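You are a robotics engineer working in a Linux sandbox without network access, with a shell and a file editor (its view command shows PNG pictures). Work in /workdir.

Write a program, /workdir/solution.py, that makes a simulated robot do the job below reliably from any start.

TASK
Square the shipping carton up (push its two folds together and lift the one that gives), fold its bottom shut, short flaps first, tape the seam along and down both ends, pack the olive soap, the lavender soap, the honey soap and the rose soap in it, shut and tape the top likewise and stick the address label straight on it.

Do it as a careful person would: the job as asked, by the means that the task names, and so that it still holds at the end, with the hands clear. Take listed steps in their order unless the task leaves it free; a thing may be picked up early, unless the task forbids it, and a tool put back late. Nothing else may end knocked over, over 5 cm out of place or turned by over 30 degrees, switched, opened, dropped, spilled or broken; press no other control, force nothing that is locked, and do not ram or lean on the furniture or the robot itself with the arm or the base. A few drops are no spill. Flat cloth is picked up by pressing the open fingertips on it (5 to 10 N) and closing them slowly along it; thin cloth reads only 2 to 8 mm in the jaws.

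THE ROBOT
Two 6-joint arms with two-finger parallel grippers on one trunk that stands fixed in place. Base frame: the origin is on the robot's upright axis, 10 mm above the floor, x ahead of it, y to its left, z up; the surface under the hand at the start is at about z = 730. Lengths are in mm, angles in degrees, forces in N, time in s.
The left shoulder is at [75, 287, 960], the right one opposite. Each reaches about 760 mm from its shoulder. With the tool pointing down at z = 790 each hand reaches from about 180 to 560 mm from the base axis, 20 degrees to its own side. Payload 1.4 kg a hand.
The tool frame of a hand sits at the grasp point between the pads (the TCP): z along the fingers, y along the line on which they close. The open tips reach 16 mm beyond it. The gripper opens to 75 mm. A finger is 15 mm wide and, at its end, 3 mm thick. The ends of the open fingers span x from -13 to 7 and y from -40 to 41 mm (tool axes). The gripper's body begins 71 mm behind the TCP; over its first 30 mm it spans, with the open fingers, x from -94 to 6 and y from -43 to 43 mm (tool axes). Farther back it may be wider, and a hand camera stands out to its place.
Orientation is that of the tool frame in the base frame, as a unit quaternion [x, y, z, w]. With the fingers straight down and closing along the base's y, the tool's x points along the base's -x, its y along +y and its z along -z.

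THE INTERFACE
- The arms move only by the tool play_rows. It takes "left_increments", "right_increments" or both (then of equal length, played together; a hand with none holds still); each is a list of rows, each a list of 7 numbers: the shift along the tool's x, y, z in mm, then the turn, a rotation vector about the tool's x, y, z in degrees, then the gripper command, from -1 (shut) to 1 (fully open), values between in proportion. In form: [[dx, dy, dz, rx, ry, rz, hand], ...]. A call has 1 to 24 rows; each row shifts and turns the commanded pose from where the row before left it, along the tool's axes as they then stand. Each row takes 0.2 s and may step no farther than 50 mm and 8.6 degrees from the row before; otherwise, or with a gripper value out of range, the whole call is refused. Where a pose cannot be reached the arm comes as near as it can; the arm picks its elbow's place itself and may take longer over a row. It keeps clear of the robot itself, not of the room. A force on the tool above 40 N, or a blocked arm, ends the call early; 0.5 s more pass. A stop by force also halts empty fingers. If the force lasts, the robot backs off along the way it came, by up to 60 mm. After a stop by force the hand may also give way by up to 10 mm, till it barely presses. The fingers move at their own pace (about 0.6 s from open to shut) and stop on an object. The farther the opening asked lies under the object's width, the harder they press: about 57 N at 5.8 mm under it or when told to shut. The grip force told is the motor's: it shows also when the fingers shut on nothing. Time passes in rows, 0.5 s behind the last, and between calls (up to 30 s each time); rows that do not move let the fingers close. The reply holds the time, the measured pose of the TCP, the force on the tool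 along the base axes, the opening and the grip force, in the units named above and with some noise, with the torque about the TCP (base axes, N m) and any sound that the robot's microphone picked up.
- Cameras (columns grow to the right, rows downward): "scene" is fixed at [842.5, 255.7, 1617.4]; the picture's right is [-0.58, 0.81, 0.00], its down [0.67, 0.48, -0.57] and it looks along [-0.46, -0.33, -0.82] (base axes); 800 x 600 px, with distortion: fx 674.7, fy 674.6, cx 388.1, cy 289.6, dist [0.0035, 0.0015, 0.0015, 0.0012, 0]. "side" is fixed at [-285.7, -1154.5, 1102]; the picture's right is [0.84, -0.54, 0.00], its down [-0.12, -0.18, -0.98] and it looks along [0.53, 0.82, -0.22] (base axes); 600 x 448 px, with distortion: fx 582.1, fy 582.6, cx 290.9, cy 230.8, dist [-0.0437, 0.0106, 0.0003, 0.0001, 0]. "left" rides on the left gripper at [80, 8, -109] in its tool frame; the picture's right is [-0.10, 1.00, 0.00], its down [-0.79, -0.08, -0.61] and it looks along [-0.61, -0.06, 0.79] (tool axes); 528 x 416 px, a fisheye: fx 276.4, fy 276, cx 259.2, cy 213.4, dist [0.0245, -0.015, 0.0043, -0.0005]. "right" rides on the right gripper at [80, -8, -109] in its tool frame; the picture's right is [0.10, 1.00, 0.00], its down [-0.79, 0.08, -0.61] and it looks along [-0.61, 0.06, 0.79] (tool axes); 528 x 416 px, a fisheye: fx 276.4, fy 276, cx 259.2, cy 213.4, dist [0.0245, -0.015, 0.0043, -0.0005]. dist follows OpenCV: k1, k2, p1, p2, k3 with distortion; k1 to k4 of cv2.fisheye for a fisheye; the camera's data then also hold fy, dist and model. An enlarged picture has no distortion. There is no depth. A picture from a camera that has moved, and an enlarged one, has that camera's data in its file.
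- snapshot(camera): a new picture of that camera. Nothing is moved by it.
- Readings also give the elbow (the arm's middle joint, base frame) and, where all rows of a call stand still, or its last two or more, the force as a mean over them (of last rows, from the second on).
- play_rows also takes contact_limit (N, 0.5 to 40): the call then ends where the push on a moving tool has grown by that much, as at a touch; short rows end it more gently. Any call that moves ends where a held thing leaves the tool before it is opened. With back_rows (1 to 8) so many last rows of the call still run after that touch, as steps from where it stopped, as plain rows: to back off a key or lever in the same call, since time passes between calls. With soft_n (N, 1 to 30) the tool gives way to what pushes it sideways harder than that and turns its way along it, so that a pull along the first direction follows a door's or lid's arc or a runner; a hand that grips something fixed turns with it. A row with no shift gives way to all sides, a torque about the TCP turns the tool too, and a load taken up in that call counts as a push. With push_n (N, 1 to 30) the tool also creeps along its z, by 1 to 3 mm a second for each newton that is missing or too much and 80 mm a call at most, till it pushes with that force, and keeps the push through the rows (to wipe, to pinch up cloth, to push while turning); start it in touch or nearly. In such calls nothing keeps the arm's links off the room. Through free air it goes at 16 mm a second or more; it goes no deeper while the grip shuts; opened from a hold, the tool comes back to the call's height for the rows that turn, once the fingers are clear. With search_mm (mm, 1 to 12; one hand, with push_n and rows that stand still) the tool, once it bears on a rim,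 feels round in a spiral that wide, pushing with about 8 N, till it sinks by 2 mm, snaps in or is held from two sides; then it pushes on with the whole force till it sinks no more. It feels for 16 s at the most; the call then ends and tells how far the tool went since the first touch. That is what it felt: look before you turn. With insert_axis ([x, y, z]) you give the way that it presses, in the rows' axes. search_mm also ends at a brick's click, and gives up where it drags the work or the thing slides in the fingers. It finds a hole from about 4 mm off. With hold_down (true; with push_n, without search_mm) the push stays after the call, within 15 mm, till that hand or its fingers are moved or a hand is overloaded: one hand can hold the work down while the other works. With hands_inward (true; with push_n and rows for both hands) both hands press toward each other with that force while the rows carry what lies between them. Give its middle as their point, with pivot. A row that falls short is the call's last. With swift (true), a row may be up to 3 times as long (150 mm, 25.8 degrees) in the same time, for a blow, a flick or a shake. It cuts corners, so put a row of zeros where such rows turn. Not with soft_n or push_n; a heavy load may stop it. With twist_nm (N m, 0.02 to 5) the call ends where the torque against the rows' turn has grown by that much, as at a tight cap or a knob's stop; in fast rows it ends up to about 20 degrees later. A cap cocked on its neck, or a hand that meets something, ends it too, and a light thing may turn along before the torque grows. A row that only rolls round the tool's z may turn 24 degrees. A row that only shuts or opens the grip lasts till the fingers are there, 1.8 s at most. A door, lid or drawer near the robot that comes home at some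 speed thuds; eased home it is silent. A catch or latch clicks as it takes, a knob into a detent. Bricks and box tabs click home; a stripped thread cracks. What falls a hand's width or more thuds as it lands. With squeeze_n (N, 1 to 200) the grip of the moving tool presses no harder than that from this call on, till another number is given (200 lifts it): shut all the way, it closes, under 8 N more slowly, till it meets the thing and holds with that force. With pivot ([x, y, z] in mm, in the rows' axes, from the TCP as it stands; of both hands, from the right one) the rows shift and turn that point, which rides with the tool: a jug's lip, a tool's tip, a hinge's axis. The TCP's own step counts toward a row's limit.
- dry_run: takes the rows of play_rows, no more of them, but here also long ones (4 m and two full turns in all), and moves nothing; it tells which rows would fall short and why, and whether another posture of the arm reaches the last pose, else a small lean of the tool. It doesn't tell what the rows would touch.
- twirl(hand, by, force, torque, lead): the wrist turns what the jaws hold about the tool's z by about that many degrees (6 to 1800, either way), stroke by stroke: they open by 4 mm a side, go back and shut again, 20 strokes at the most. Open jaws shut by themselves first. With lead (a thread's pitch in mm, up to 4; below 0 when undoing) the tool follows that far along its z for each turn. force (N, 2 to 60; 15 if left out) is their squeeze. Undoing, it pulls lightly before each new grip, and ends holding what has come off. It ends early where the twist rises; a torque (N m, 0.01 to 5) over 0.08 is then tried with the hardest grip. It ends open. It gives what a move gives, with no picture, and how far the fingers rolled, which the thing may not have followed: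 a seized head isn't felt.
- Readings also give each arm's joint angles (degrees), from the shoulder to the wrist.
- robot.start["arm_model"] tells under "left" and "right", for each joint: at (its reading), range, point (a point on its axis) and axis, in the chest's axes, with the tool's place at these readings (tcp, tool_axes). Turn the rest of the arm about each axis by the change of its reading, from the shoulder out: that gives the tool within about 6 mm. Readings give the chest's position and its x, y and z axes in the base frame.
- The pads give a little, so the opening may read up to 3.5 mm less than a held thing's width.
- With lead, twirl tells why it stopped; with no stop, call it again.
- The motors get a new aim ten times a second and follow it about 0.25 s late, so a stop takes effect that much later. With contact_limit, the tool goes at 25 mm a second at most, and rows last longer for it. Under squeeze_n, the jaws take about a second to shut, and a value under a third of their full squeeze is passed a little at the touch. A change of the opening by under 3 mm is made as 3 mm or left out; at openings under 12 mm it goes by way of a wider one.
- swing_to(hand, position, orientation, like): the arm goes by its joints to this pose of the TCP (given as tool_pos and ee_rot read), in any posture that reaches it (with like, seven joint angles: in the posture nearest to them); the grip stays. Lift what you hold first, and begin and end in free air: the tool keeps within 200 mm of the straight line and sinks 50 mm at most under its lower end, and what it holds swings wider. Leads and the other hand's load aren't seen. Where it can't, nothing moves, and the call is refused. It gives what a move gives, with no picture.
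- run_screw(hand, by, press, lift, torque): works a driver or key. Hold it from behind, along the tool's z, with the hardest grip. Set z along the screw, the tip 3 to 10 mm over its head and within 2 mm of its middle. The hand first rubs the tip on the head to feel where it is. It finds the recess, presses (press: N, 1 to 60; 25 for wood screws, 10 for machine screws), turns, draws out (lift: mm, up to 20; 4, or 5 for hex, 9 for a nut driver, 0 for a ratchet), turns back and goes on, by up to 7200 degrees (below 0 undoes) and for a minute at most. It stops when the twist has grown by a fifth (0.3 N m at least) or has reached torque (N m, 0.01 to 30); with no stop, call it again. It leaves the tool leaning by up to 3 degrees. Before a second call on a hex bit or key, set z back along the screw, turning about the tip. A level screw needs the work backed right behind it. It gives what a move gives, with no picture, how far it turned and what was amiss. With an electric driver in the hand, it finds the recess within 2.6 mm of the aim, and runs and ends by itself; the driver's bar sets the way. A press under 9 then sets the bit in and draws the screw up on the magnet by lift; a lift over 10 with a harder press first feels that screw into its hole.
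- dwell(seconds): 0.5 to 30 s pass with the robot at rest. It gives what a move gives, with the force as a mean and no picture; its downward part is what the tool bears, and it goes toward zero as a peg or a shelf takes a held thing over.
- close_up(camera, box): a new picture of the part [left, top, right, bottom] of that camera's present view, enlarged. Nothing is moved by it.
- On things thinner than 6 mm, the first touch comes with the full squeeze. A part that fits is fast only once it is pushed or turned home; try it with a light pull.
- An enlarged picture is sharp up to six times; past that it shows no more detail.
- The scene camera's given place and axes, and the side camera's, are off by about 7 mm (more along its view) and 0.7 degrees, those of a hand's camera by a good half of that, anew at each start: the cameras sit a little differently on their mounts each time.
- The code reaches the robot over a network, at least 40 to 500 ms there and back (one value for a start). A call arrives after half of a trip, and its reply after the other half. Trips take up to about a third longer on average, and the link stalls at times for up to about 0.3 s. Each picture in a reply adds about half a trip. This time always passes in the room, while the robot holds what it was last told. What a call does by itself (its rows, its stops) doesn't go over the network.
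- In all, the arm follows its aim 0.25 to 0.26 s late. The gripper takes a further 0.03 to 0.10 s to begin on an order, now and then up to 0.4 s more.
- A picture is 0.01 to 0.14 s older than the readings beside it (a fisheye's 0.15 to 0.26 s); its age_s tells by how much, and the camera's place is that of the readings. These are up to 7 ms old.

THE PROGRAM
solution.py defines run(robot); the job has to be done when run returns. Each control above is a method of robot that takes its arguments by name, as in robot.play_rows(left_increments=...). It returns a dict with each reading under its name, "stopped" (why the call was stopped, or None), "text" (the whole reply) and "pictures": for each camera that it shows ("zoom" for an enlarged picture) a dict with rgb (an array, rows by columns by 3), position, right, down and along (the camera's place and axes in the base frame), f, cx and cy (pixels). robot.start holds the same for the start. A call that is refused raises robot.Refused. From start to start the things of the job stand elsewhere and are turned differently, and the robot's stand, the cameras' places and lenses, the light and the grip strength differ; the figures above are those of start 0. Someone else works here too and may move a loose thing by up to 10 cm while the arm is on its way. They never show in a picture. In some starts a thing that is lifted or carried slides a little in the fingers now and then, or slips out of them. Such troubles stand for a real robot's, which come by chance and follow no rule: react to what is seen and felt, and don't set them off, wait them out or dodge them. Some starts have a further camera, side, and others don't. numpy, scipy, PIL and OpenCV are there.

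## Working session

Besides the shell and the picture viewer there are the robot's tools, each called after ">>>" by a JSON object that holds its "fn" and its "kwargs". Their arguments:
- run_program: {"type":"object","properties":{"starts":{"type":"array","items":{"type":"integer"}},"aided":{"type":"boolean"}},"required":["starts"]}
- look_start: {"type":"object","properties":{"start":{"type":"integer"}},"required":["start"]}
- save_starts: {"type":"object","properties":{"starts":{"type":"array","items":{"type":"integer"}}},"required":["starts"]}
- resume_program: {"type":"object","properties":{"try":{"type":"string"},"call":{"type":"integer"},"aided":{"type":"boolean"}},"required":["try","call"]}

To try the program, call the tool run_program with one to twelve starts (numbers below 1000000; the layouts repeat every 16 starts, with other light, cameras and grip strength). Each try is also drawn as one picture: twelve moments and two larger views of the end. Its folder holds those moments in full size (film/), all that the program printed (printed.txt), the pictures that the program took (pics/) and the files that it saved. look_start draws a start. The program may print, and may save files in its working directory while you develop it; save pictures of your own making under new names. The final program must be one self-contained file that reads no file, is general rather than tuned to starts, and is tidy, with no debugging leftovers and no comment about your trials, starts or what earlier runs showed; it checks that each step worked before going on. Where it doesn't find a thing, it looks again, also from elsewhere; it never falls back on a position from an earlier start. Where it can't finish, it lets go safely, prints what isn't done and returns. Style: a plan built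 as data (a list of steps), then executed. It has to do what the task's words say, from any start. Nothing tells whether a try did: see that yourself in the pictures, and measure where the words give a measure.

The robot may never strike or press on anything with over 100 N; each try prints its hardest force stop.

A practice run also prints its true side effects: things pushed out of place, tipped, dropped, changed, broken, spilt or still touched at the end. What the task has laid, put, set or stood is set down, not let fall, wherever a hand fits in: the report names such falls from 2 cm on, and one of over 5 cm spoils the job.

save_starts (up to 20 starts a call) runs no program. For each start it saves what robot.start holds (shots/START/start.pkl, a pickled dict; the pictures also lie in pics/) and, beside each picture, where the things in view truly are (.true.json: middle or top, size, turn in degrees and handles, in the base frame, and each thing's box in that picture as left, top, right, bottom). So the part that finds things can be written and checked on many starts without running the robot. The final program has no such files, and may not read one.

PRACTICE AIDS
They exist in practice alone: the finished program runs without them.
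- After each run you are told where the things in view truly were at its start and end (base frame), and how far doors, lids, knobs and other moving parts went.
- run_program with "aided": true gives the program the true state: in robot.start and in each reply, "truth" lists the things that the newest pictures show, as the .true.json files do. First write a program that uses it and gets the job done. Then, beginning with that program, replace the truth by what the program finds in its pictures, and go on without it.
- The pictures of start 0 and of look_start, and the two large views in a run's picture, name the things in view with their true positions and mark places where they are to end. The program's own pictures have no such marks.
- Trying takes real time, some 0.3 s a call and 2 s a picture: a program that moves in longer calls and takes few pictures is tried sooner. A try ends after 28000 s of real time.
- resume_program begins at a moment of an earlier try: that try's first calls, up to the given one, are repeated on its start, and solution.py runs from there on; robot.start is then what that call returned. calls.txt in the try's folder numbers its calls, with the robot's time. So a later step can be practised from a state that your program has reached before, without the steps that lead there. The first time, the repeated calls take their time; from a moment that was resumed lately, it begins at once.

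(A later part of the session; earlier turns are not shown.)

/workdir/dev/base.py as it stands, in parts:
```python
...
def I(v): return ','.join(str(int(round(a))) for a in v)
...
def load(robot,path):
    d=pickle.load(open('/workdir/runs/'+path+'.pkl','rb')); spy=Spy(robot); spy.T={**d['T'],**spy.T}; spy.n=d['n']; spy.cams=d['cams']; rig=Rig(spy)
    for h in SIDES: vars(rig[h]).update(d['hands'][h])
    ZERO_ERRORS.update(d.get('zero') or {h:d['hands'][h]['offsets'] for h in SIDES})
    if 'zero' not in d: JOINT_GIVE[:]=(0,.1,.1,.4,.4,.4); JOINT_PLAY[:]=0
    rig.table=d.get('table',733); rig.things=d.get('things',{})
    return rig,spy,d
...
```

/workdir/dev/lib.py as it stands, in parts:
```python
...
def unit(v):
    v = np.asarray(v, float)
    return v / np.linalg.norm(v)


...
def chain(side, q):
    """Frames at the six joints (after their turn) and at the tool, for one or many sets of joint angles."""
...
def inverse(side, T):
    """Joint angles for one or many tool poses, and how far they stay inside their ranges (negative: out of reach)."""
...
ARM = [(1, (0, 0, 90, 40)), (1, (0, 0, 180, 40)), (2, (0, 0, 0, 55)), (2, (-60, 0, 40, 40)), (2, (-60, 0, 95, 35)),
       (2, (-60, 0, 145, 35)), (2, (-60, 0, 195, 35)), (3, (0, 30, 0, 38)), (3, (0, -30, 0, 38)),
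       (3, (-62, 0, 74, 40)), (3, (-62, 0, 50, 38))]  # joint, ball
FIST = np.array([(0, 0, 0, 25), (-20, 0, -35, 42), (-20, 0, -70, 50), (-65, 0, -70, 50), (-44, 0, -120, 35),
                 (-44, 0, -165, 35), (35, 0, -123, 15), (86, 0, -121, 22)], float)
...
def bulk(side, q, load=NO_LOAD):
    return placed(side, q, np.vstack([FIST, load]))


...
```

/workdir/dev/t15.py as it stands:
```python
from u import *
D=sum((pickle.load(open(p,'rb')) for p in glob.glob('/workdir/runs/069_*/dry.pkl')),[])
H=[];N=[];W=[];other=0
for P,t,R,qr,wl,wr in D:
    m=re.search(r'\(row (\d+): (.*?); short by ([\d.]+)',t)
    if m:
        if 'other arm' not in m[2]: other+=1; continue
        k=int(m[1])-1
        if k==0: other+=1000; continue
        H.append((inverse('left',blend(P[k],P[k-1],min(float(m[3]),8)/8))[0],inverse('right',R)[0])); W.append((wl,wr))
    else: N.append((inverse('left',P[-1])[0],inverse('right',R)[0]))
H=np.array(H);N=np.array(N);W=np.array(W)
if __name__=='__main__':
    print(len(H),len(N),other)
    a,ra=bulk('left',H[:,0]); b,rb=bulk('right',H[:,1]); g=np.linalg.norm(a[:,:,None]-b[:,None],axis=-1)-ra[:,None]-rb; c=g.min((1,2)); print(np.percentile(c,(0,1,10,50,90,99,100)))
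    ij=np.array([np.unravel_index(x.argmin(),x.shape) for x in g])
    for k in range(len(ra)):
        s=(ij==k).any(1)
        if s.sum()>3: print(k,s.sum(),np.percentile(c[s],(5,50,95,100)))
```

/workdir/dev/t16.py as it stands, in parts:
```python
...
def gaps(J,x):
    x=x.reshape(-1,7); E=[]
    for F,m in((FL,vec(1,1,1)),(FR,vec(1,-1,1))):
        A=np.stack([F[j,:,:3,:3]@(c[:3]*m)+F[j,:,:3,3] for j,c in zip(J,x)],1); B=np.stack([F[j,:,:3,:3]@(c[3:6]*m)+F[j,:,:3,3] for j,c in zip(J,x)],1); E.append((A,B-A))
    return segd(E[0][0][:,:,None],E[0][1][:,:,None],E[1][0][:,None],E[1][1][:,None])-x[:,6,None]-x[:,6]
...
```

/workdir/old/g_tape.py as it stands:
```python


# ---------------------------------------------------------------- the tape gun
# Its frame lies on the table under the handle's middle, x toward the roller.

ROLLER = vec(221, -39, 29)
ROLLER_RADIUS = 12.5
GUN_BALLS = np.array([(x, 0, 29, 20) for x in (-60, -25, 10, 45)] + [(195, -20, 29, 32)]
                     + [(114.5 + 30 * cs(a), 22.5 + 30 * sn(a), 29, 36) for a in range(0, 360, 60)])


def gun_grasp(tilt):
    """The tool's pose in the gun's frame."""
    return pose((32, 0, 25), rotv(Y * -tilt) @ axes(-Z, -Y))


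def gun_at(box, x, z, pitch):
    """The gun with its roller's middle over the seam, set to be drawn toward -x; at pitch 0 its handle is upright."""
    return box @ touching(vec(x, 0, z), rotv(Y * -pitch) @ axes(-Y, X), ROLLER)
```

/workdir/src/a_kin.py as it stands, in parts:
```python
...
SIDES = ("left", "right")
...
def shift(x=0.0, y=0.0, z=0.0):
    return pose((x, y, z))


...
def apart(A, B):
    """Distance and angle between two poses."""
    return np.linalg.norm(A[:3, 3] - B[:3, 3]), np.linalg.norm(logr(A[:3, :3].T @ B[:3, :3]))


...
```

```bash
cd /workdir/dev && sed -i 's/(FR,vec(1,-1,1))/(FR,vec(1,1,1))/' t16.py && cat > t17.py <<'E'
from t16 import *
a,ra=bulk('left',H[:,0]); b,rb=bulk('right',H[:,1]); g=np.linalg.norm(a[:,:,None]-b[:,None],axis=-1)-ra[:,None]-rb; c=g.min((1,2))
for k in np.argsort(-c)[:22]:
    i,j=np.unravel_index(g[k].argmin(),g[k].shape); fr=lambda i:6 if i<8 else ARM[i-8][0]
    print(round(c[k]),i,j,'dirL',I(10*FL[fr(i),k,:3,:3].T@unit(b[k,j]-a[k,i])),'dirR',I(10*FR[fr(j),k,:3,:3].T@unit(a[k,i]-b[k,j])),I(H[k,0]),I(H[k,1]),I(W[k]))
E
python3 t17.py; python3 t16.py
```

```text
59 11 3 dirL -3,-9,-2 dirR 0,9,4 -18,47,79,42,-34,-66 71,22,59,59,-62,33 0,75
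57 11 0 dirL -3,-8,-4 dirR 2,9,5 -24,64,84,36,-28,-68 71,22,59,59,-62,33 0,75
54 11 3 dirL -3,-9,0 dirR -1,10,2 -18,38,92,-1,-36,10 71,22,59,59,-62,33 0,75
53 3 10 dirL -8,5,3 dirR -2,9,4 -69,5,82,64,22,57 30,42,79,6,0,90 75,0
49 10 17 dirL -5,-9,0 dirR -6,5,6 -21,58,84,13,-11,-38 58,20,86,53,1,88 75,0
44 11 3 dirL -5,-9,0 dirR 1,10,0 -22,32,113,51,-12,100 71,22,59,59,-62,33 0,75
42 11 17 dirL -3,-10,-1 dirR -9,-1,4 -37,41,91,13,-4,66 66,5,90,73,-26,-42 0,0
41 11 17 dirL -3,-10,0 dirR -9,-1,4 -38,40,95,-6,-6,35 66,5,90,73,-26,-42 0,0
40 3 10 dirL -9,1,4 dirR -2,9,4 -61,15,85,12,15,84 9,41,74,76,26,81 75,0
38 10 18 dirL -3,-9,4 dirR -9,5,-1 -21,44,106,-16,-45,35 63,24,88,59,-9,-102 75,75
35 11 3 dirL -1,-10,-1 dirR -6,5,7 -12,43,90,-1,-40,59 65,13,85,17,-33,-30 0,0
34 11 3 dirL -1,-10,2 dirR -7,-7,2 -40,53,97,-29,8,100 66,5,90,73,-26,-42 0,0
30 12 17 dirL -1,-10,-2 dirR -9,-3,3 -39,27,126,-15,60,16 72,10,94,67,-68,-84 74,75
28 10 3 dirL -6,-8,-1 dirR -4,8,4 -16,48,99,-11,0,-105 65,13,85,17,-33,-30 0,0
28 11 3 dirL -2,-9,-3 dirR -3,4,8 -15,53,71,56,-60,15 65,13,85,17,-33,-30 0,0
28 10 17 dirL -2,-10,0 dirR -10,-1,2 -35,45,121,17,28,40 72,10,94,67,-68,-84 74,75
26 11 7 dirL -4,-9,1 dirR 7,6,4 -31,43,97,50,-35,2 46,16,66,57,-21,83 0,74
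26 12 18 dirL 3,-9,-1 dirR -10,-3,0 -26,39,99,35,19,-24 63,24,88,59,-9,-102 75,75
26 12 17 dirL 0,-10,0 dirR -9,2,4 -20,47,87,16,20,30 56,26,86,41,26,-58 75,0
24 12 3 dirL 3,-10,0 dirR -9,-2,4 -11,28,97,42,-25,31 72,26,63,47,-47,-37 74,0
24 12 3 dirL -2,-10,-1 dirR -5,5,7 -16,33,101,19,-24,-67 65,13,85,17,-33,-30 0,0
24 0 17 dirL 3,-9,4 dirR -6,3,7 -24,7,99,26,-42,-29 41,6,120,25,-5,10 75,75
1 [-23.7 -83.2  31.1  32.6  49.8 345.6  42.3] 30 [-17.9  15. ]
2 [-64.9 -53.4 -86.6 -67.4  14.7 255.5  38.2] 177 [-15.9  21.5]
3 [ 12.7 -13.3 -20.3 -67.6   0.2  72.   37.9] 715 [-11.1  24.2]
6 [ -48.1    0.7 -172.5  -19.5  -13.   -71.6   31.4] 123 [-7.4 23.6]
6 [-74.  -20.9 -68.7 -74.3  21.3 -69.6  24.4] 246 [-8.  22.6]
6 [ -9.7  25.9 -73.3  -5.3  -0.2  -3.8  18.5] 232 [-6.8 29.1]
6 [  72.2    0.7 -128.2   93.    -3.3 -121.     6.5] 98 [-8.9 15.1]
[-30.4 -16.7  -7.2   2.5  20.5  30.3  34.3] [-16.1 -11.9  -5.7]
```

```bash
cd /workdir/dev && cat > t18.py <<'E'
from t15 import *
Q=np.vstack([H,N]); FL,FR=chain('left',Q[:,0]).astype('f'),chain('right',Q[:,1]).astype('f'); nh=len(H); hit=np.arange(len(Q))<nh
rng=np.random.default_rng(int(sys.argv[1])); test=rng.random(len(Q))<.15
B=[(6,b) for b in FIST]+ARM+[(1,(0,0,264,50)),(3,(0,0,74,35)),(4,(0,0,20,30))]; B=B*int(sys.argv[2]); J=np.array([j for j,_ in B]); x=np.array([b for _,b in B],'f'); x[:,:3]+=rng.normal(size=(len(B),3))*10; x[:,3]-=10
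RL,RR=FL[J][...,:3,:3].swapaxes(0,1),FR[J][...,:3,:3].swapaxes(0,1); PL,PR=FL[J][...,:3,3].swapaxes(0,1),FR[J][...,:3,3].swapaxes(0,1)
m=v=0; n=900
for it in range(n):
    a=np.einsum('nkij,kj->nki',RL,x[:,:3])+PL; b=np.einsum('nkij,kj->nki',RR,x[:,:3])+PR; o=a.mean(1,keepdims=True); a-=o; b-=o
    d=np.sqrt((a*a).sum(-1)[:,:,None]+(b*b).sum(-1)[:,None]-2*a@b.swapaxes(1,2)+1); g=d-x[:,3,None]-x[:,3]; c=g.min((1,2))
    w=np.exp(np.maximum((c[:,None,None]-g)/(5*(1-it/n)+.5),-20)); w/=w.sum((1,2),keepdims=True)
    e=np.clip(np.where(hit,c,np.minimum(c,0))/3,-1,1)*~test; w*=e[:,None,None].astype('f'); u=w/d
    ga=u.sum(2)[...,None]*a-u@b; gb=u.sum(1)[...,None]*b-u.swapaxes(1,2)@a
    G=np.c_[np.einsum('nkij,nki->kj',RL,ga)+np.einsum('nkij,nki->kj',RR,gb),-w.sum((0,2))-w.sum((0,1))]
    m=.9*m+.1*G; v=.99*v+.01*G*G; x-=(1-it/n)*.6*m/(np.sqrt(v/(1-.99**(it+1)))+.3)
for nm,s in(('train',~test),('test',test)): print(nm,np.percentile(c[hit&s],(0,1,10,50,90,99,100)),np.percentile(c[~hit&s],(0,1,10)))
ij=np.array([np.unravel_index(a.argmin(),a.shape) for a in g[:nh]])
for j in sorted(set(J)): print(j,*[f"({I(x[k])}):{(ij==k).any(1).sum()}" for k in sorted(np.flatnonzero(J==j),key=lambda k:x[k,2]) if (ij==k).any(1).sum()>3])
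E
OMP_NUM_THREADS=1 python3 t18.py 0 2 > /tmp/a & OMP_NUM_THREADS=1 python3 t18.py 1 3; wait; cat /tmp/a
```

```text
train [-11.9  -8.3  -3.2   0.6   6.3  19.3  25.6] [-12.5  -8.4  -1.8]
test [-24.  -16.3  -7.6   1.8   9.8  31.5  37.7] [-16.2 -13.4  -4.6]
1 (33,8,260,37):4 (5,-23,283,39):6
2 (-45,43,20,44):14 (-50,-67,34,21):26 (-94,-20,71,28):10 (1,-48,87,13):9 (-47,16,90,20):5 (-66,-23,147,14):20 (-69,17,156,22):9 (-92,-54,192,10):27 (-47,-16,199,19):11 (-34,30,217,11):9 (-80,42,218,9):5
3 (-36,18,-39,10):10 (-49,49,-21,10):28 (-3,-47,-16,10):19 (-36,-39,-2,8):23 (-32,-14,0,16):27 (4,26,16,22):28 (-94,3,31,5):41 (-57,-11,37,11):26 (-18,-32,50,11):28 (-87,-22,52,9):95 (-89,23,60,11):100 (21,26,72,8):23 (-28,25,72,15):32 (-83,-21,89,12):186 (-80,15,99,14):137
4 (-41,-70,19,8):36 (32,-28,23,10):8
6 (-61,-37,-225,8):25 (-40,-30,-161,8):8 (96,9,-142,2):16 (-73,12,-136,15):33 (109,-12,-130,5):50 (-30,25,-128,8):10 (49,8,-126,5):7 (73,9,-124,2):5 (27,-27,-124,6):11 (90,6,-98,5):30 (-56,-38,-94,5):10 (-100,-12,-89,7):34 (0,-65,-62,4):28 (-94,-41,-62,8):55 (2,-21,-59,6):4 (-97,50,-58,7):118 (12,56,-42,8):62 (-41,33,-27,3):16 (-49,-14,-17,4):21 (-8,9,4,3):17 (-3,-46,16,8):66 (10,45,25,8):106
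train [-15.7 -12.4  -4.4   0.5   8.   18.8  26.2] [-12.2  -8.2  -1.9]
test [-20.6 -17.5  -9.5   1.5  10.6  23.4  28.8] [-13.5 -11.7  -5.3]
1 (50,-49,168,13):4 (-23,-10,317,51):6
2 (-11,-22,9,45):4 (-66,-65,30,26):32 (-48,55,33,32):15 (-75,8,87,34):9 (-60,0,151,33):31 (-120,7,174,21):10 (-74,-46,184,9):14 (-61,-7,207,32):33
3 (-52,27,-4,17):45 (-25,-27,-2,16):53 (3,48,10,8):18 (12,0,19,32):24 (-79,-18,50,16):126 (-89,13,54,16):139 (1,48,66,5):31 (-35,9,82,22):39 (-83,-16,90,16):225 (-84,17,102,11):126
4 (-2,-63,-24,7):22 (5,15,23,19):27
6 (-42,-40,-220,9):30 (19,-1,-173,5):7 (66,14,-134,5):15 (-101,-32,-131,6):28 (97,-4,-127,5):40 (-35,-17,-124,19):8 (-67,-25,-116,11):14 (96,-5,-96,4):43 (8,-59,-65,8):37 (-88,46,-60,12):150 (-91,-36,-55,7):52 (9,60,-50,4):57 (-37,-57,-10,3):46 (6,5,4,7):47 (-15,53,18,3):70 (-2,-57,27,5):58
```

```bash
cd /workdir/dev && python3 - <<'E'
s=open('t15.py').read()
s=s.replace("H=[];N=[];W=[]","H=[];N=[];W=[];WN=[]").replace("inverse('right',R)[0]))\nH=","inverse('right',R)[0])); WN.append((wl,wr))\nH=")
open('t15.py','w').write(s)
s=open('t18.py').read()
s=s.replace("; B=B*int(sys.argv[2]);","; F=[(6,b) for b in[(0,0,10,12),(0,0,-30,20),(-30,0,-30,20),(0,0,-55,25),(-70,0,-55,20)]]; S=np.array(([0]*len(B)+[.5]*5+[-.5]*5)*int(sys.argv[2])); B=(B+F+F)*int(sys.argv[2]);")
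s=s.replace("m=v=0;","WW=np.vstack([W,WN]); PL=(PL+RL[...,1]*(WW[:,:1]*S)[...,None]).astype('f'); PR=(PR+RR[...,1]*(WW[:,1:]*S)[...,None]).astype('f')\nm=v=0;").replace('f"({I(x[k])}):','f"{[str(),chr(43),chr(45)][int(S[k]*2)]}({I(x[k])}):')
open('t18.py','w').write(s)
E
OMP_NUM_THREADS=1 python3 t18.py 0 1 > /tmp/a & OMP_NUM_THREADS=1 python3 t18.py 1 2; wait; cat /tmp/a
```

```text
train [-8.1 -5.6 -2.5  0.2  3.4  8.7 15.5] [-11.3  -5.   -0.8]
test [-33.  -16.6  -4.2   0.7   6.4  15.1  17.1] [-14.2  -9.8  -2.5]
1 (28,4,279,53):6 (10,39,326,47):8
2 (-54,-39,29,47):40 (-49,39,37,39):4 (-54,11,93,25):5 (-65,-1,133,33):28 (-67,0,180,35):18 (-57,-2,210,41):23 (-72,5,224,42):20
3 (2,-20,-22,26):16 (-2,9,-5,41):15 (-3,-4,3,47):85 (-1,18,17,30):24 (-9,5,32,36):14 (1,-25,38,17):15 (-69,-1,55,32):218 (-34,2,70,32):41 (-84,18,77,15):79 (-84,-15,84,16):177
4 (-70,1,6,31):191 (-1,-1,13,30):26
6 (-52,-10,-179,22):14 (-40,2,-176,28):22 (-44,21,-136,12):11 (62,0,-129,7):16 (101,-1,-123,4):51 (-64,-33,-106,6):7 (89,0,-104,2):31 +(12,-11,-89,2):4 (-91,12,-85,10):27 +(-50,55,-77,-10):18 -(-4,40,-73,4):16 -(-89,43,-71,0):23 (13,-40,-66,-1):9 +(-22,-52,-62,-3):5 +(3,24,-59,5):31 -(-88,-19,-58,11):83 -(-10,-36,-58,2):18 +(-87,22,-55,9):80 +(6,14,-33,6):17 -(1,-13,-24,4):13 +(-41,13,-21,5):23 -(-41,-13,-19,3):21 -(-8,-4,12,4):25 +(-11,8,14,0):34 -(7,-3,17,1):24 +(5,1,18,3):54
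train [-10.9  -7.7  -3.4   0.4   5.5  11.7  21.1] [-12.8  -6.8  -1.5]
test [-7.2 -6.7 -4.6  1.   5.8 11.2 12.9] [-11.8  -8.7  -0.6]
1 (6,1,185,42):4 (-8,0,259,58):6
2 (-51,-40,28,47):41 (-55,39,35,43):14 (-66,-1,136,34):39 (-61,-1,215,45):64
3 (-2,-1,3,49):108 (-5,1,27,43):47 (-68,0,58,34):273 (-20,31,79,6):26 (-73,0,82,30):373
4 (-1,-1,12,30):37
6 (-46,-2,-177,28):23 (-43,30,-125,5):8 (92,-1,-120,10):94 (50,0,-114,7):12 (-48,-40,-89,6):9 (-97,17,-86,6):30 -(-44,45,-63,0):10 +(7,26,-61,4):39 +(-85,27,-58,10):113 -(-89,-19,-58,11):95 +(-23,26,-56,8):23 -(-12,-40,-55,1):29 +(6,15,-31,4):16 -(-39,-11,-18,4):25 (-44,-8,-5,-5):8 -(2,-3,10,7):53 +(-1,1,12,8):95
```

```bash
cd /workdir && cat src/g_tape.py; grep -n "bulk(\|sweep(\|\.other" src/*.py | grep -v "^src/g_tape\|^src/ab_room" | cut -c1-200
```

```text
# ---------------------------------------------------------------- taping

ROLLER = vec(220, -33, 29)  # in the gun's frame
OVER, BESIDE = 12, 126  # where the roller's middle is as it touches the carton's top or its end
GUN_BALLS = np.array([(x, 0, 29, 20) for x in (-60, -25, 10, 45)] + [(195, -15, 29, 32)]
                     + [(115 + 30 * cs(a), 25 + 30 * sn(a), 29, 36) for a in range(0, 360, 60)])
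HUB = np.array([(115, 25, 54) + 36.5 * level(a) for a in range(0, 360, 10)])
GUN_GRASP = pose((32, 0, 25), rotv(Y * -20) @ axes(-Z, -Y))
SLIDING_GRASPS = np.array([GUN_GRASP] + [pose((x, 0, z), rotv(Y * pitch) @ axes(-Z, Y)) for x, z, pitch in
                                         ((-12, 27, 0), (-12, 27, -20), (-12, 27, -35), (14, 32, 0))])
STROKE = ((BESIDE + 25, -55, -15), (BESIDE, -12, -15), (104, OVER, 5), (10, OVER, 15), (-40, OVER, 35), (-90, OVER, 52),
          (-BESIDE, 0, 55), (-BESIDE, -55, 55), (-BESIDE - 40, -55, 15))  # the roller's x and z, the gun's pitch
BRACES = list(product((-85, -70, -55, -40), (35, 45, 55, 65), range(-75, 1, 15), range(0, 360, 30)))  # x, tilt, way, roll
BRACE_POSES = np.array([touching(vec(x, 58, 0), rotv(Z * way) @ rotv(Y * -tilt) @ down(roll)) for x, tilt, way, roll in BRACES])


def gun_at(top, stops):
    """The gun with its roller over the seam, set to be drawn toward -x; at pitch 0 its handle is upright."""
    return np.expand_dims(top, -3) @ np.array([touching(vec(x, 0, z), rotv(Y * -pitch) @ axes(-Y, X), ROLLER)
                                               for x, z, pitch in stops])


def stroke_marks(rig, tops, without=()):
    """How easily cartons with these tops are taped."""
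    guns, room = gun_at(tops, STROKE), Room(rig.table, rig.solids("carton", "gun", *without))
    clear = (distance(carried(guns, GUN_BALLS[:, :3]), room.solids) - GUN_BALLS[:, 3]).min((1, 2))
    return np.minimum(room.ease("right", guns @ GUN_GRASP, 22), clear)


def pick_marks(rig, low):
    """How easily the right hand comes down on the gun's handle, in each of some poses."""
    return Room(rig.table, rig.solids("gun")).ease("right", np.stack([shift(0, 0, 60) @ low, low], 1), 60)


def brace_way(rig, top, grasp, without=()):
    """The left hand's way onto the carton's corner, beside the gun as it goes down the end."""
    ending = gun_at(top, STROKE[3:-1])
    centres, radii = sweep("right", [*ending, *gun_at(top, [(-BESIDE - 9, -10, 55), STROKE[-1]])] @ grasp)
    room = Room(rig.table, rig.solids("carton", *without) + [solid for gun in ending for solid in moved(GUN, gun)],
                (centres, radii + 8), -20 * Z)
    braces = top @ BRACE_POSES
    low = (FINGERS[:, :3] @ braces[:, 2, :3].T).min(0) - 16 * braces[:, 2, 2]
    braces[:, 2, 3] -= low
    return room.choose("left", np.stack([shift(0, 0, 40) @ braces, braces], 1), "the carton's corner",
                       dislike=vec(*(tilt / 10 - x / 30 for x, tilt, *_ in BRACES)) + 50 * (low < -6))


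def hold_gun(hand, held):
    hand.take("gun", held, 4.2, (100, 10, 27), GUN_BALLS)


def gun_seat(view, tool):
    """The gun's pose in the tool's axes, by its red hub, or None where that does not show."""
    def seat(values):
        return inv(GUN_GRASP) @ turn(Y, values[1], GUN_GRASP[:3, 3]) @ turn(Z, values[2], GUN_GRASP[:3, 3]) @ shift(values[0])

    layer = evidence(view, lambda *tint: 2 * np.maximum(red_look(*tint), 0) - 1)
    values, shown, amiss = fit([view], [[layer]], lambda v: [[apply(tool @ seat(v), HUB)]], (0, 0, 0), (4, 4, 3), 25)
    log_held(JOB[0], view, values, shown, amiss)
    return seat(values) if shown > 0.35 and amiss < 0.2 else None


def see_held_gun(job):
    """See how the gun sits in the fingers."""
    hand = job.rig["right"]
    view = job.look("right")
    seat = gun_seat(view, view.place @ inv(hand.mount @ hand.mount_error))
    check(17 < hand.width < 27 and seat is not None, "the tape gun is not in the fingers")
    hold_gun(hand, seat)


def grip_gun(job, grasp):
    rig = job.rig
    job.hover("right", "gun", grasp, 60)
    rig.move({"right": job.scene["gun"] @ grasp}, speed=80)
    rig.grip({"right": 0})
    check(17 < rig["right"].width < 27, "the tape gun is not in the fingers")


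def slide_gun(job, places, dislike=0.0):
    """Slide the gun over the table to the best of some places."""
    rig, scene = job.rig, job.scene
    marks = np.array([np.minimum(pick_marks(rig, places @ grasp), pick_marks(rig, scene["gun"] @ grasp[None]))
                      for grasp in SLIDING_GRASPS])
    check(marks.max() > 1, "no hand can turn the tape gun")
    way, k = np.unravel_index(np.where(marks < 1, -999, marks - dislike).argmax(), marks.shape)
    grasp = SLIDING_GRASPS[way]
    log('  dock', rel(scene["gun"], places[k]), way, round(marks[way, k]))
    grip_gun(job, grasp)
    rig.move({"right": [blend(scene["gun"], places[k], s) @ grasp for s in (0.5, 1)]}, speed=80, spin=30)
    rig.grip({"right": 60})
    rig.move({"right": shift(0, 0, 60) @ places[k] @ grasp})
    scene.note("gun", places[k])
    scene.find("gun", [job.look("right")], places[k])


def take_gun(job):
    """Take the gun as the taping needs it; where the wrist does not turn so far, turn the gun first."""
    rig, hand, scene = job.rig, job.rig["right"], job.scene
    if hand.holds == "gun":
        return
    job.see("gun", ["right"])
    job.gun_home = scene["gun"] if job.gun_home is None else job.gun_home
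    if pick_marks(rig, scene["gun"] @ GUN_GRASP[None])[0] < 8:
        moves = np.array(list(product(range(-60, 61, 30), range(-90, 91, 30), range(-20, 81, 10))))
        places = np.array([slid(scene["gun"], move) for move in moves])
        balls = carried(places, GUN_BALLS[:, :3])
        slide_gun(job, places, np.abs(moves) @ (0.03, 0.03, 0.05) + 3 * wanting(pick_marks(rig, places @ GUN_GRASP), 10, 22)
                  + wanting((distance(balls, rig.solids("gun")) - GUN_BALLS[:, 3]).min(1), 15, 90)
                  + wanting(scene.inland(balls[:, 2:]).min(1), 0, 40))
    grip_gun(job, GUN_GRASP)
    scene.forget("gun")
    hold_gun(hand, inv(GUN_GRASP))
    rig.move({"right": shift(0, 0, 70) @ hand.goal}, speed=80)
    see_held_gun(job)


def put_gun_down(job):
    rig, hand, place = job.rig, job.rig["right"], job.scene["gun"]
    if hand.holds != "gun":
        return
    rig.travel("right", shift(0, 0, 70) @ place @ inv(hand.held))
    see_held_gun(job)
    low = place @ inv(hand.held)
    rig.move({"right": shift(0, 0, 15) @ low}, speed=80)
    rig.move({"right": low}, speed=30)
    hand.release()
    rig.move({"right": low})
    rig.grip({"right": 60})
    rig.move({"right": shift(0, 0, 60) @ low})
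    job.scene.note("gun", place)
    job.scene.find("gun", [job.look("right")], place)


def return_gun(job):
    """Leave the gun as it was found."""
    for _ in range(3):
        gap, angle = apart(job.scene["gun"], job.gun_home)
        if gap < 15 and angle < 7:
            return
        job.see("gun", ["right"])
        slide_gun(job, job.gun_home[None])
    raise Trouble("the tape gun does not lie as it did")


def tape(job):
    """Lay tape up one end, along the seam and down the other end, and cut it; the left hand keeps the carton shut."""
    take_gun(job)
    rig, left, right = job.rig, job.rig["left"], job.rig["right"]
    top = job.box @ shift(0, 0, job.rim + 4)
    along = top[:3, 0]

    def draw(stops, force=(0, 0, 0), speed=50):
        rig.move({"right": gun_at(top, stops) @ inv(right.held)}, speed=speed,
                 push={"right": (vec(*force), apply(right.held, ROLLER))})
        log_roller(job, top, stops)

    brace = brace_way(rig, top, inv(right.held))
    hold = [top @ touching(vec(-80, 0, up), rotv(Y * -40) @ axes(-Z, Y)) for up in (60, 30, 0)]
    left.opening = 64
    rig.travel("left", hold[0])
    rig.move({"left": hold[1:2 + (job.flaps[1] > 80)]}, speed=50)
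    for force in (14, 22):
        rig.move({"left": hold[2]}, speed=40, push={"left": (-force * Z, TIP)})
    job.note_box(flaps=(90, 90, 90, 90))
    rig.travel("right", gun_at(top, STROKE)[0] @ inv(right.held))
    see_held_gun(job)
    draw([(BESIDE, -55, -15)])
    draw([(BESIDE, -55, -15), (BESIDE, -12, -15)], -4 * along, 40)
    draw([(BESIDE - 3, -10, -15), (BESIDE - 5, 4, -10), (110, 10, 0)])
    draw([(104, OVER, 5), (10, OVER, 15)], -6 * Z)
    rig.ease_off("left")
    rig.move({"left": pose(-40 * along) @ hold[0]})
    left.opening = 0
    rig.travel("left", brace[0])
    rig.move({"left": brace[1]}, speed=50)
    rig.move({"left": brace[1]}, push={"left": (-20 * Z, TIP)})
    draw([(-40, OVER, 35), (-90, OVER, 52), (-102, OVER, 53)], -6 * Z)
    draw([(-112, OVER, 54), (-BESIDE - 6, 6, 55), (-BESIDE - 9, -16, 55)])
    draw([(-BESIDE, -16, 55), (-BESIDE, -55, 55)], 4 * along, 40)
    draw([(-BESIDE, -55, 30)], 2 * along)
    draw([(-BESIDE - 40, -55, 15)])
    rig.ease_off("left")
    rig.move({"left": brace[0]})
    job.free("left")
    draw([(-BESIDE - 40, 40, 15)], speed=120)
    put_gun_down(job)
    check_tape(job)


def taped_share(view, face, along):
    """The share of a line on one of the carton's faces that is more orange than the card on both sides of it."""
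    points = apply(face, grid(along, (-50, -8, 8, 50), 0))
    orange = view.sample(points, cv2.blur(view.tints[0] + view.tints[1], (3, 3)))
    clear = view.sample(points, view.clear).min(1) > 0.9
    more = orange[:, 1:3].min(1) - orange[:, ::3].mean(1)
    log('  orange', I(100 * more[clear]))
    return np.mean(more[clear] > 0.1) if clear.any() else 0


def end_face(way):
    """One of the carton's ends, from the middle of its shut top: x leads down it and z out of it."""
    return turn(Z, way) @ shift(114, 0, 0) @ turn(Y, 90)


def check_tape(job):
    views = job.see_carton(["right"])
    top = job.box @ shift(0, 0, job.rim + 4)
    check(taped_share(views[0], top, range(-100, 101, 20)) > 0.85, "the tape does not cover the seam")
    for side, way in (("right", 0), ("left", 180)):
        end = top @ end_face(way)
        view = job.watch([side], apply(end, [(10, -50, 0), (40, 50, 0)]), 35, 260, toward=end[:3, 2])
        record(job, 'end', [view], end=end)
        check(taped_share(view, end, (12, 20, 28)) > 0.6, "the tape does not go down an end")
src/b_rig.py:137:        return Room(self.table, self.solids(*without) + list(more), bulk(other.side, other.joints, other.load))
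src/d_see.py:82:    centres, radii = bulk(OTHER[view.side], joints, load)
src/e_job.py:39:        unseen = hidden(eyes, points, room.other) | (entry(eyes[:, None], points - eyes[:, None], screens) < 1)
src/e_job.py:62:        centres, radii = sweep(other.side, [other.pose, *coming], other.load)
src/f_flaps.py:66:        self.path = ramp_way(job.rig, job.box, job.rim, k, other=job.rig.room(self.side).other)
```

```bash
cd /workdir && python3 - <<'E'
import sys; sys.path.insert(0,'dev')
from u import *
for s in (69,70,73,74,76):
    d=pickle.load(open(f'runs/068_start{s}/s3.pkl','rb'))
    print(s,*[(d['zero'][h],np.round(apart(d['hands'][h]['base_error']@shift(400,0,850),shift(400,0,850)),1)) for h in SIDES])
E
sed -n 183,208p src/a_kin.py; sed -n 1,15p src/a_kin.py; sed -n 40,100p src/f_flaps.py
```

```text
69 (array([-0. , -0. ,  0.2, -1.3, -2. , -4. ]), array([4.2, 0.8])) (array([-0. ,  0.3,  0.2, -0.4, -1.4, -2.6]), array([6.7, 1. ]))
70 (array([ 0.9,  0.5,  0. ,  4.3, -0.2,  2.5]), array([5. , 0.8])) (array([-0. ,  0.1,  0.3,  1.3,  4.5,  2. ]), array([6.2, 0.6]))
73 (array([ 1.2,  0.5,  0.1,  2.5, -0.3, -2.2]), array([5., 1.])) (array([ 1.4,  0.5,  0.4, -1.8, -0.5, -0.4]), array([9.1, 1.1]))
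74 (array([-0.1, -0.1, -0.3, -2.6, -1.9, -0. ]), array([4.4, 0.4])) (array([-1.7, -0.5,  0.3, -0.9,  3.4,  1.4]), array([4.1, 0.6]))
76 (array([ 1.5, -0. , -0.1,  0. , -1.9,  0.8]), array([3.5, 0.5])) (array([ 0.8,  0.2, -0.1, -3. ,  1. ,  1.9]), array([6.9, 0.8]))
def sag(side, q):
    """Degrees by which the joints yield to the arm's weight, unseen by the motors."""
    frames = chain(side, q)
    middles = np.array([apply(T, m) for T, m in zip(frames, LINK_MIDDLE)])
    torque = np.zeros(6)
    for j in range(6):
        arm = LINK_MASS[j:] @ (middles[j:] - frames[j][:3, 3])
        torque[j] = 9.81e-3 * vec(-arm[1], arm[0], 0) @ frames[j][:3, :3] @ JOINT_AXES[j]
    return JOINT_GIVE * torque + JOINT_PLAY * np.tanh(torque / 0.03)


JOINT_STIFFNESS = vec(260, 200, 280, 8.5, 9, 8)


def leaned(side, q, loads):
    """The joint angles to ask for so that the soft joints rest at q while the tool exerts forces at points of its own."""
    frames = chain(side, q)
    turning = np.einsum("j...ab,jb->j...a", frames[:6, ..., :3, :3], JOINT_AXES)
    torque = sum((np.cross(turning, frames[6, ..., :3, :] @ (*at, 1) - frames[:6, ..., :3, 3]) * force).sum(-1) for force, at in loads)
    return q + np.degrees(np.moveaxis(torque, 0, -1) / 1000 / JOINT_STIFFNESS)


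def lean(side, T, loads):
    q = leaned(side, inverse(side, T)[0], loads)
    q[4] = np.clip(q[4], -89, 89)
    return forward(side, q)
import math
import re
from contextlib import suppress
from itertools import product

import numpy as np
import cv2
from scipy.spatial.transform import Rotation
from scipy.optimize import least_squares
from scipy.sparse.csgraph import dijkstra

X, Y, Z = np.eye(3)
SIDES = ("left", "right")
OTHER = {"left": "right", "right": "left"}

RAMP_WAYS = [ramp_ways(k, places) for k, places in enumerate(((0,), (20, 40), (-15, 0), (70, 85)))]
RAMP_SIDES = ("right", "right", "right", "left")
WEDGE_WAYS = wedge_ways()


def ramp_way(rig, box, rim, k, without=(), other=None):
    flaps = carton_solids(box, rim, (0, 0, 0, 0))[1:]
    body, end = block(box, (-114, -79, 0), (114, 79, rim - 25)), block(box, (60, -79, 0), (114, 79, rim - 4))
    near = (flaps[1:], [body], [*flaps[1::2], end], [flaps[1], body])[k]
    paths = box @ shift(0, 0, rim) @ RAMP_WAYS[k][0]
    judged = [0, 2, 4] if k == 3 else [0, 2, 4, 6, 8]
    room = Room(rig.table, rig.solids("carton", *without) + near, other, RAMP_WAYS[k][1][judged] @ box[:3, :3].T)
    return room.choose(RAMP_SIDES[k], paths, "a flap", judged=judged, dislike=8 * paths[:, 0, 2, 2])


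def wedge_way(rig, box, rim, without=()):
    beside = carton_solids(box, rim, (90, -8, 90, 45))[2::2]
    return Room(rig.table, rig.solids("carton", *without) + beside).choose(
        "right", box @ shift(0, 0, rim) @ WEDGE_WAYS, "the short flaps", dislike=8 * WEDGE_WAYS[:, 0, 2, 2])


class Ramp:
    """One hand's way over one flap, from where that flap stands."""

    def __init__(self, job, k):
        self.rig, self.side = job.rig, RAMP_SIDES[k]
        self.path = ramp_way(job.rig, job.box, job.rim, k, other=job.rig.room(self.side).other)
        self.forces = RAMP_WAYS[k][1] @ job.box[:3, :3].T
        self.done = int(np.argmin([abs(angle + 4 - job.flaps[k]) for angle, *_ in RAMP]))
        outward = 75 * sn(min(0, job.flaps[k] + 4)) * flap_frame(job.box, k, job.rim)[:3, 0]
        self.path[0, :3, 3] += outward
        job.rig[self.side].opening = 0
        job.rig.travel(self.side, shift(0, 0, 40) @ self.path[self.done])
        job.rig.move({self.side: shift(0, 0, 8) @ self.path[self.done]}, speed=60)

    def go(self, until=9):
        part = slice(self.done, until)
        self.rig.move({self.side: self.path[part]}, speed=40, push={self.side: (self.forces[part], TIP)})
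        self.done = until

    def lean_aside(self, solids):
        """Keep the flap down, but turn the hand about its fingertips, away from some solids."""
        last, rig = self.path[-1], self.rig
        turns = np.array(list(product(range(-30, 31, 10), repeat=3)))
        poses = np.array([touching(apply(last, TIP), rotv(by) @ last[:3, :3]) for by in turns])
        points = carried(poses, np.vstack([FINGERS[8:], PALM])[:, :3])
        rise = (points[..., 2] - apply(last, TIP)[2]) / np.linalg.norm(points - apply(last, TIP), axis=-1)
        dislike = np.linalg.norm(turns, axis=1) / 5 + wanting(rise.min(1), 0.1, 0.25) - np.minimum(distance(points[:, 8:], solids).min(1), 25)
        aside = rig.room(self.side, "carton").choose(self.side, poses[:, None], "a flap", dislike=dislike)
        log('   aside', I(logr(aside[0][:3, :3] @ last[:3, :3].T)), round(distance(apply(aside[0], FINGERS[16:, :3]), solids).min()))
        rig.move({self.side: aside}, push={self.side: (self.forces[-1], TIP)})


def pinch_way(job, stops, rim, flaps=(0, 0, 0, 0), shear=90, without=(), which=(1, 3)):
    """A hand and its way that take the open carton by a long flap and lead that through some of the carton's poses."""
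    ways = list(product(which, (1, -1), (0, -35, 35), range(-45, 46, 15)))
    grasps = np.array([flap_frame(HERE, k, rim, shear) @ turn(Y, flaps[k] * (abs(flaps[k]) > 16))
                       @ touching(vec(-2, place, 48), rotv(X * tilt) @ axes(-Z, way * X)) for k, way, place, tilt in ways])
    stops = np.array([shift(0, 0, 55) @ stops[0], *stops, shift(0, 0, 55) @ stops[-1]])
    solids = carton_solids(HERE, rim, flaps, shear)
    cramped = distance(carried(grasps, FINGERS[:, :3]), solids[1::2]).min(1) < 12
```

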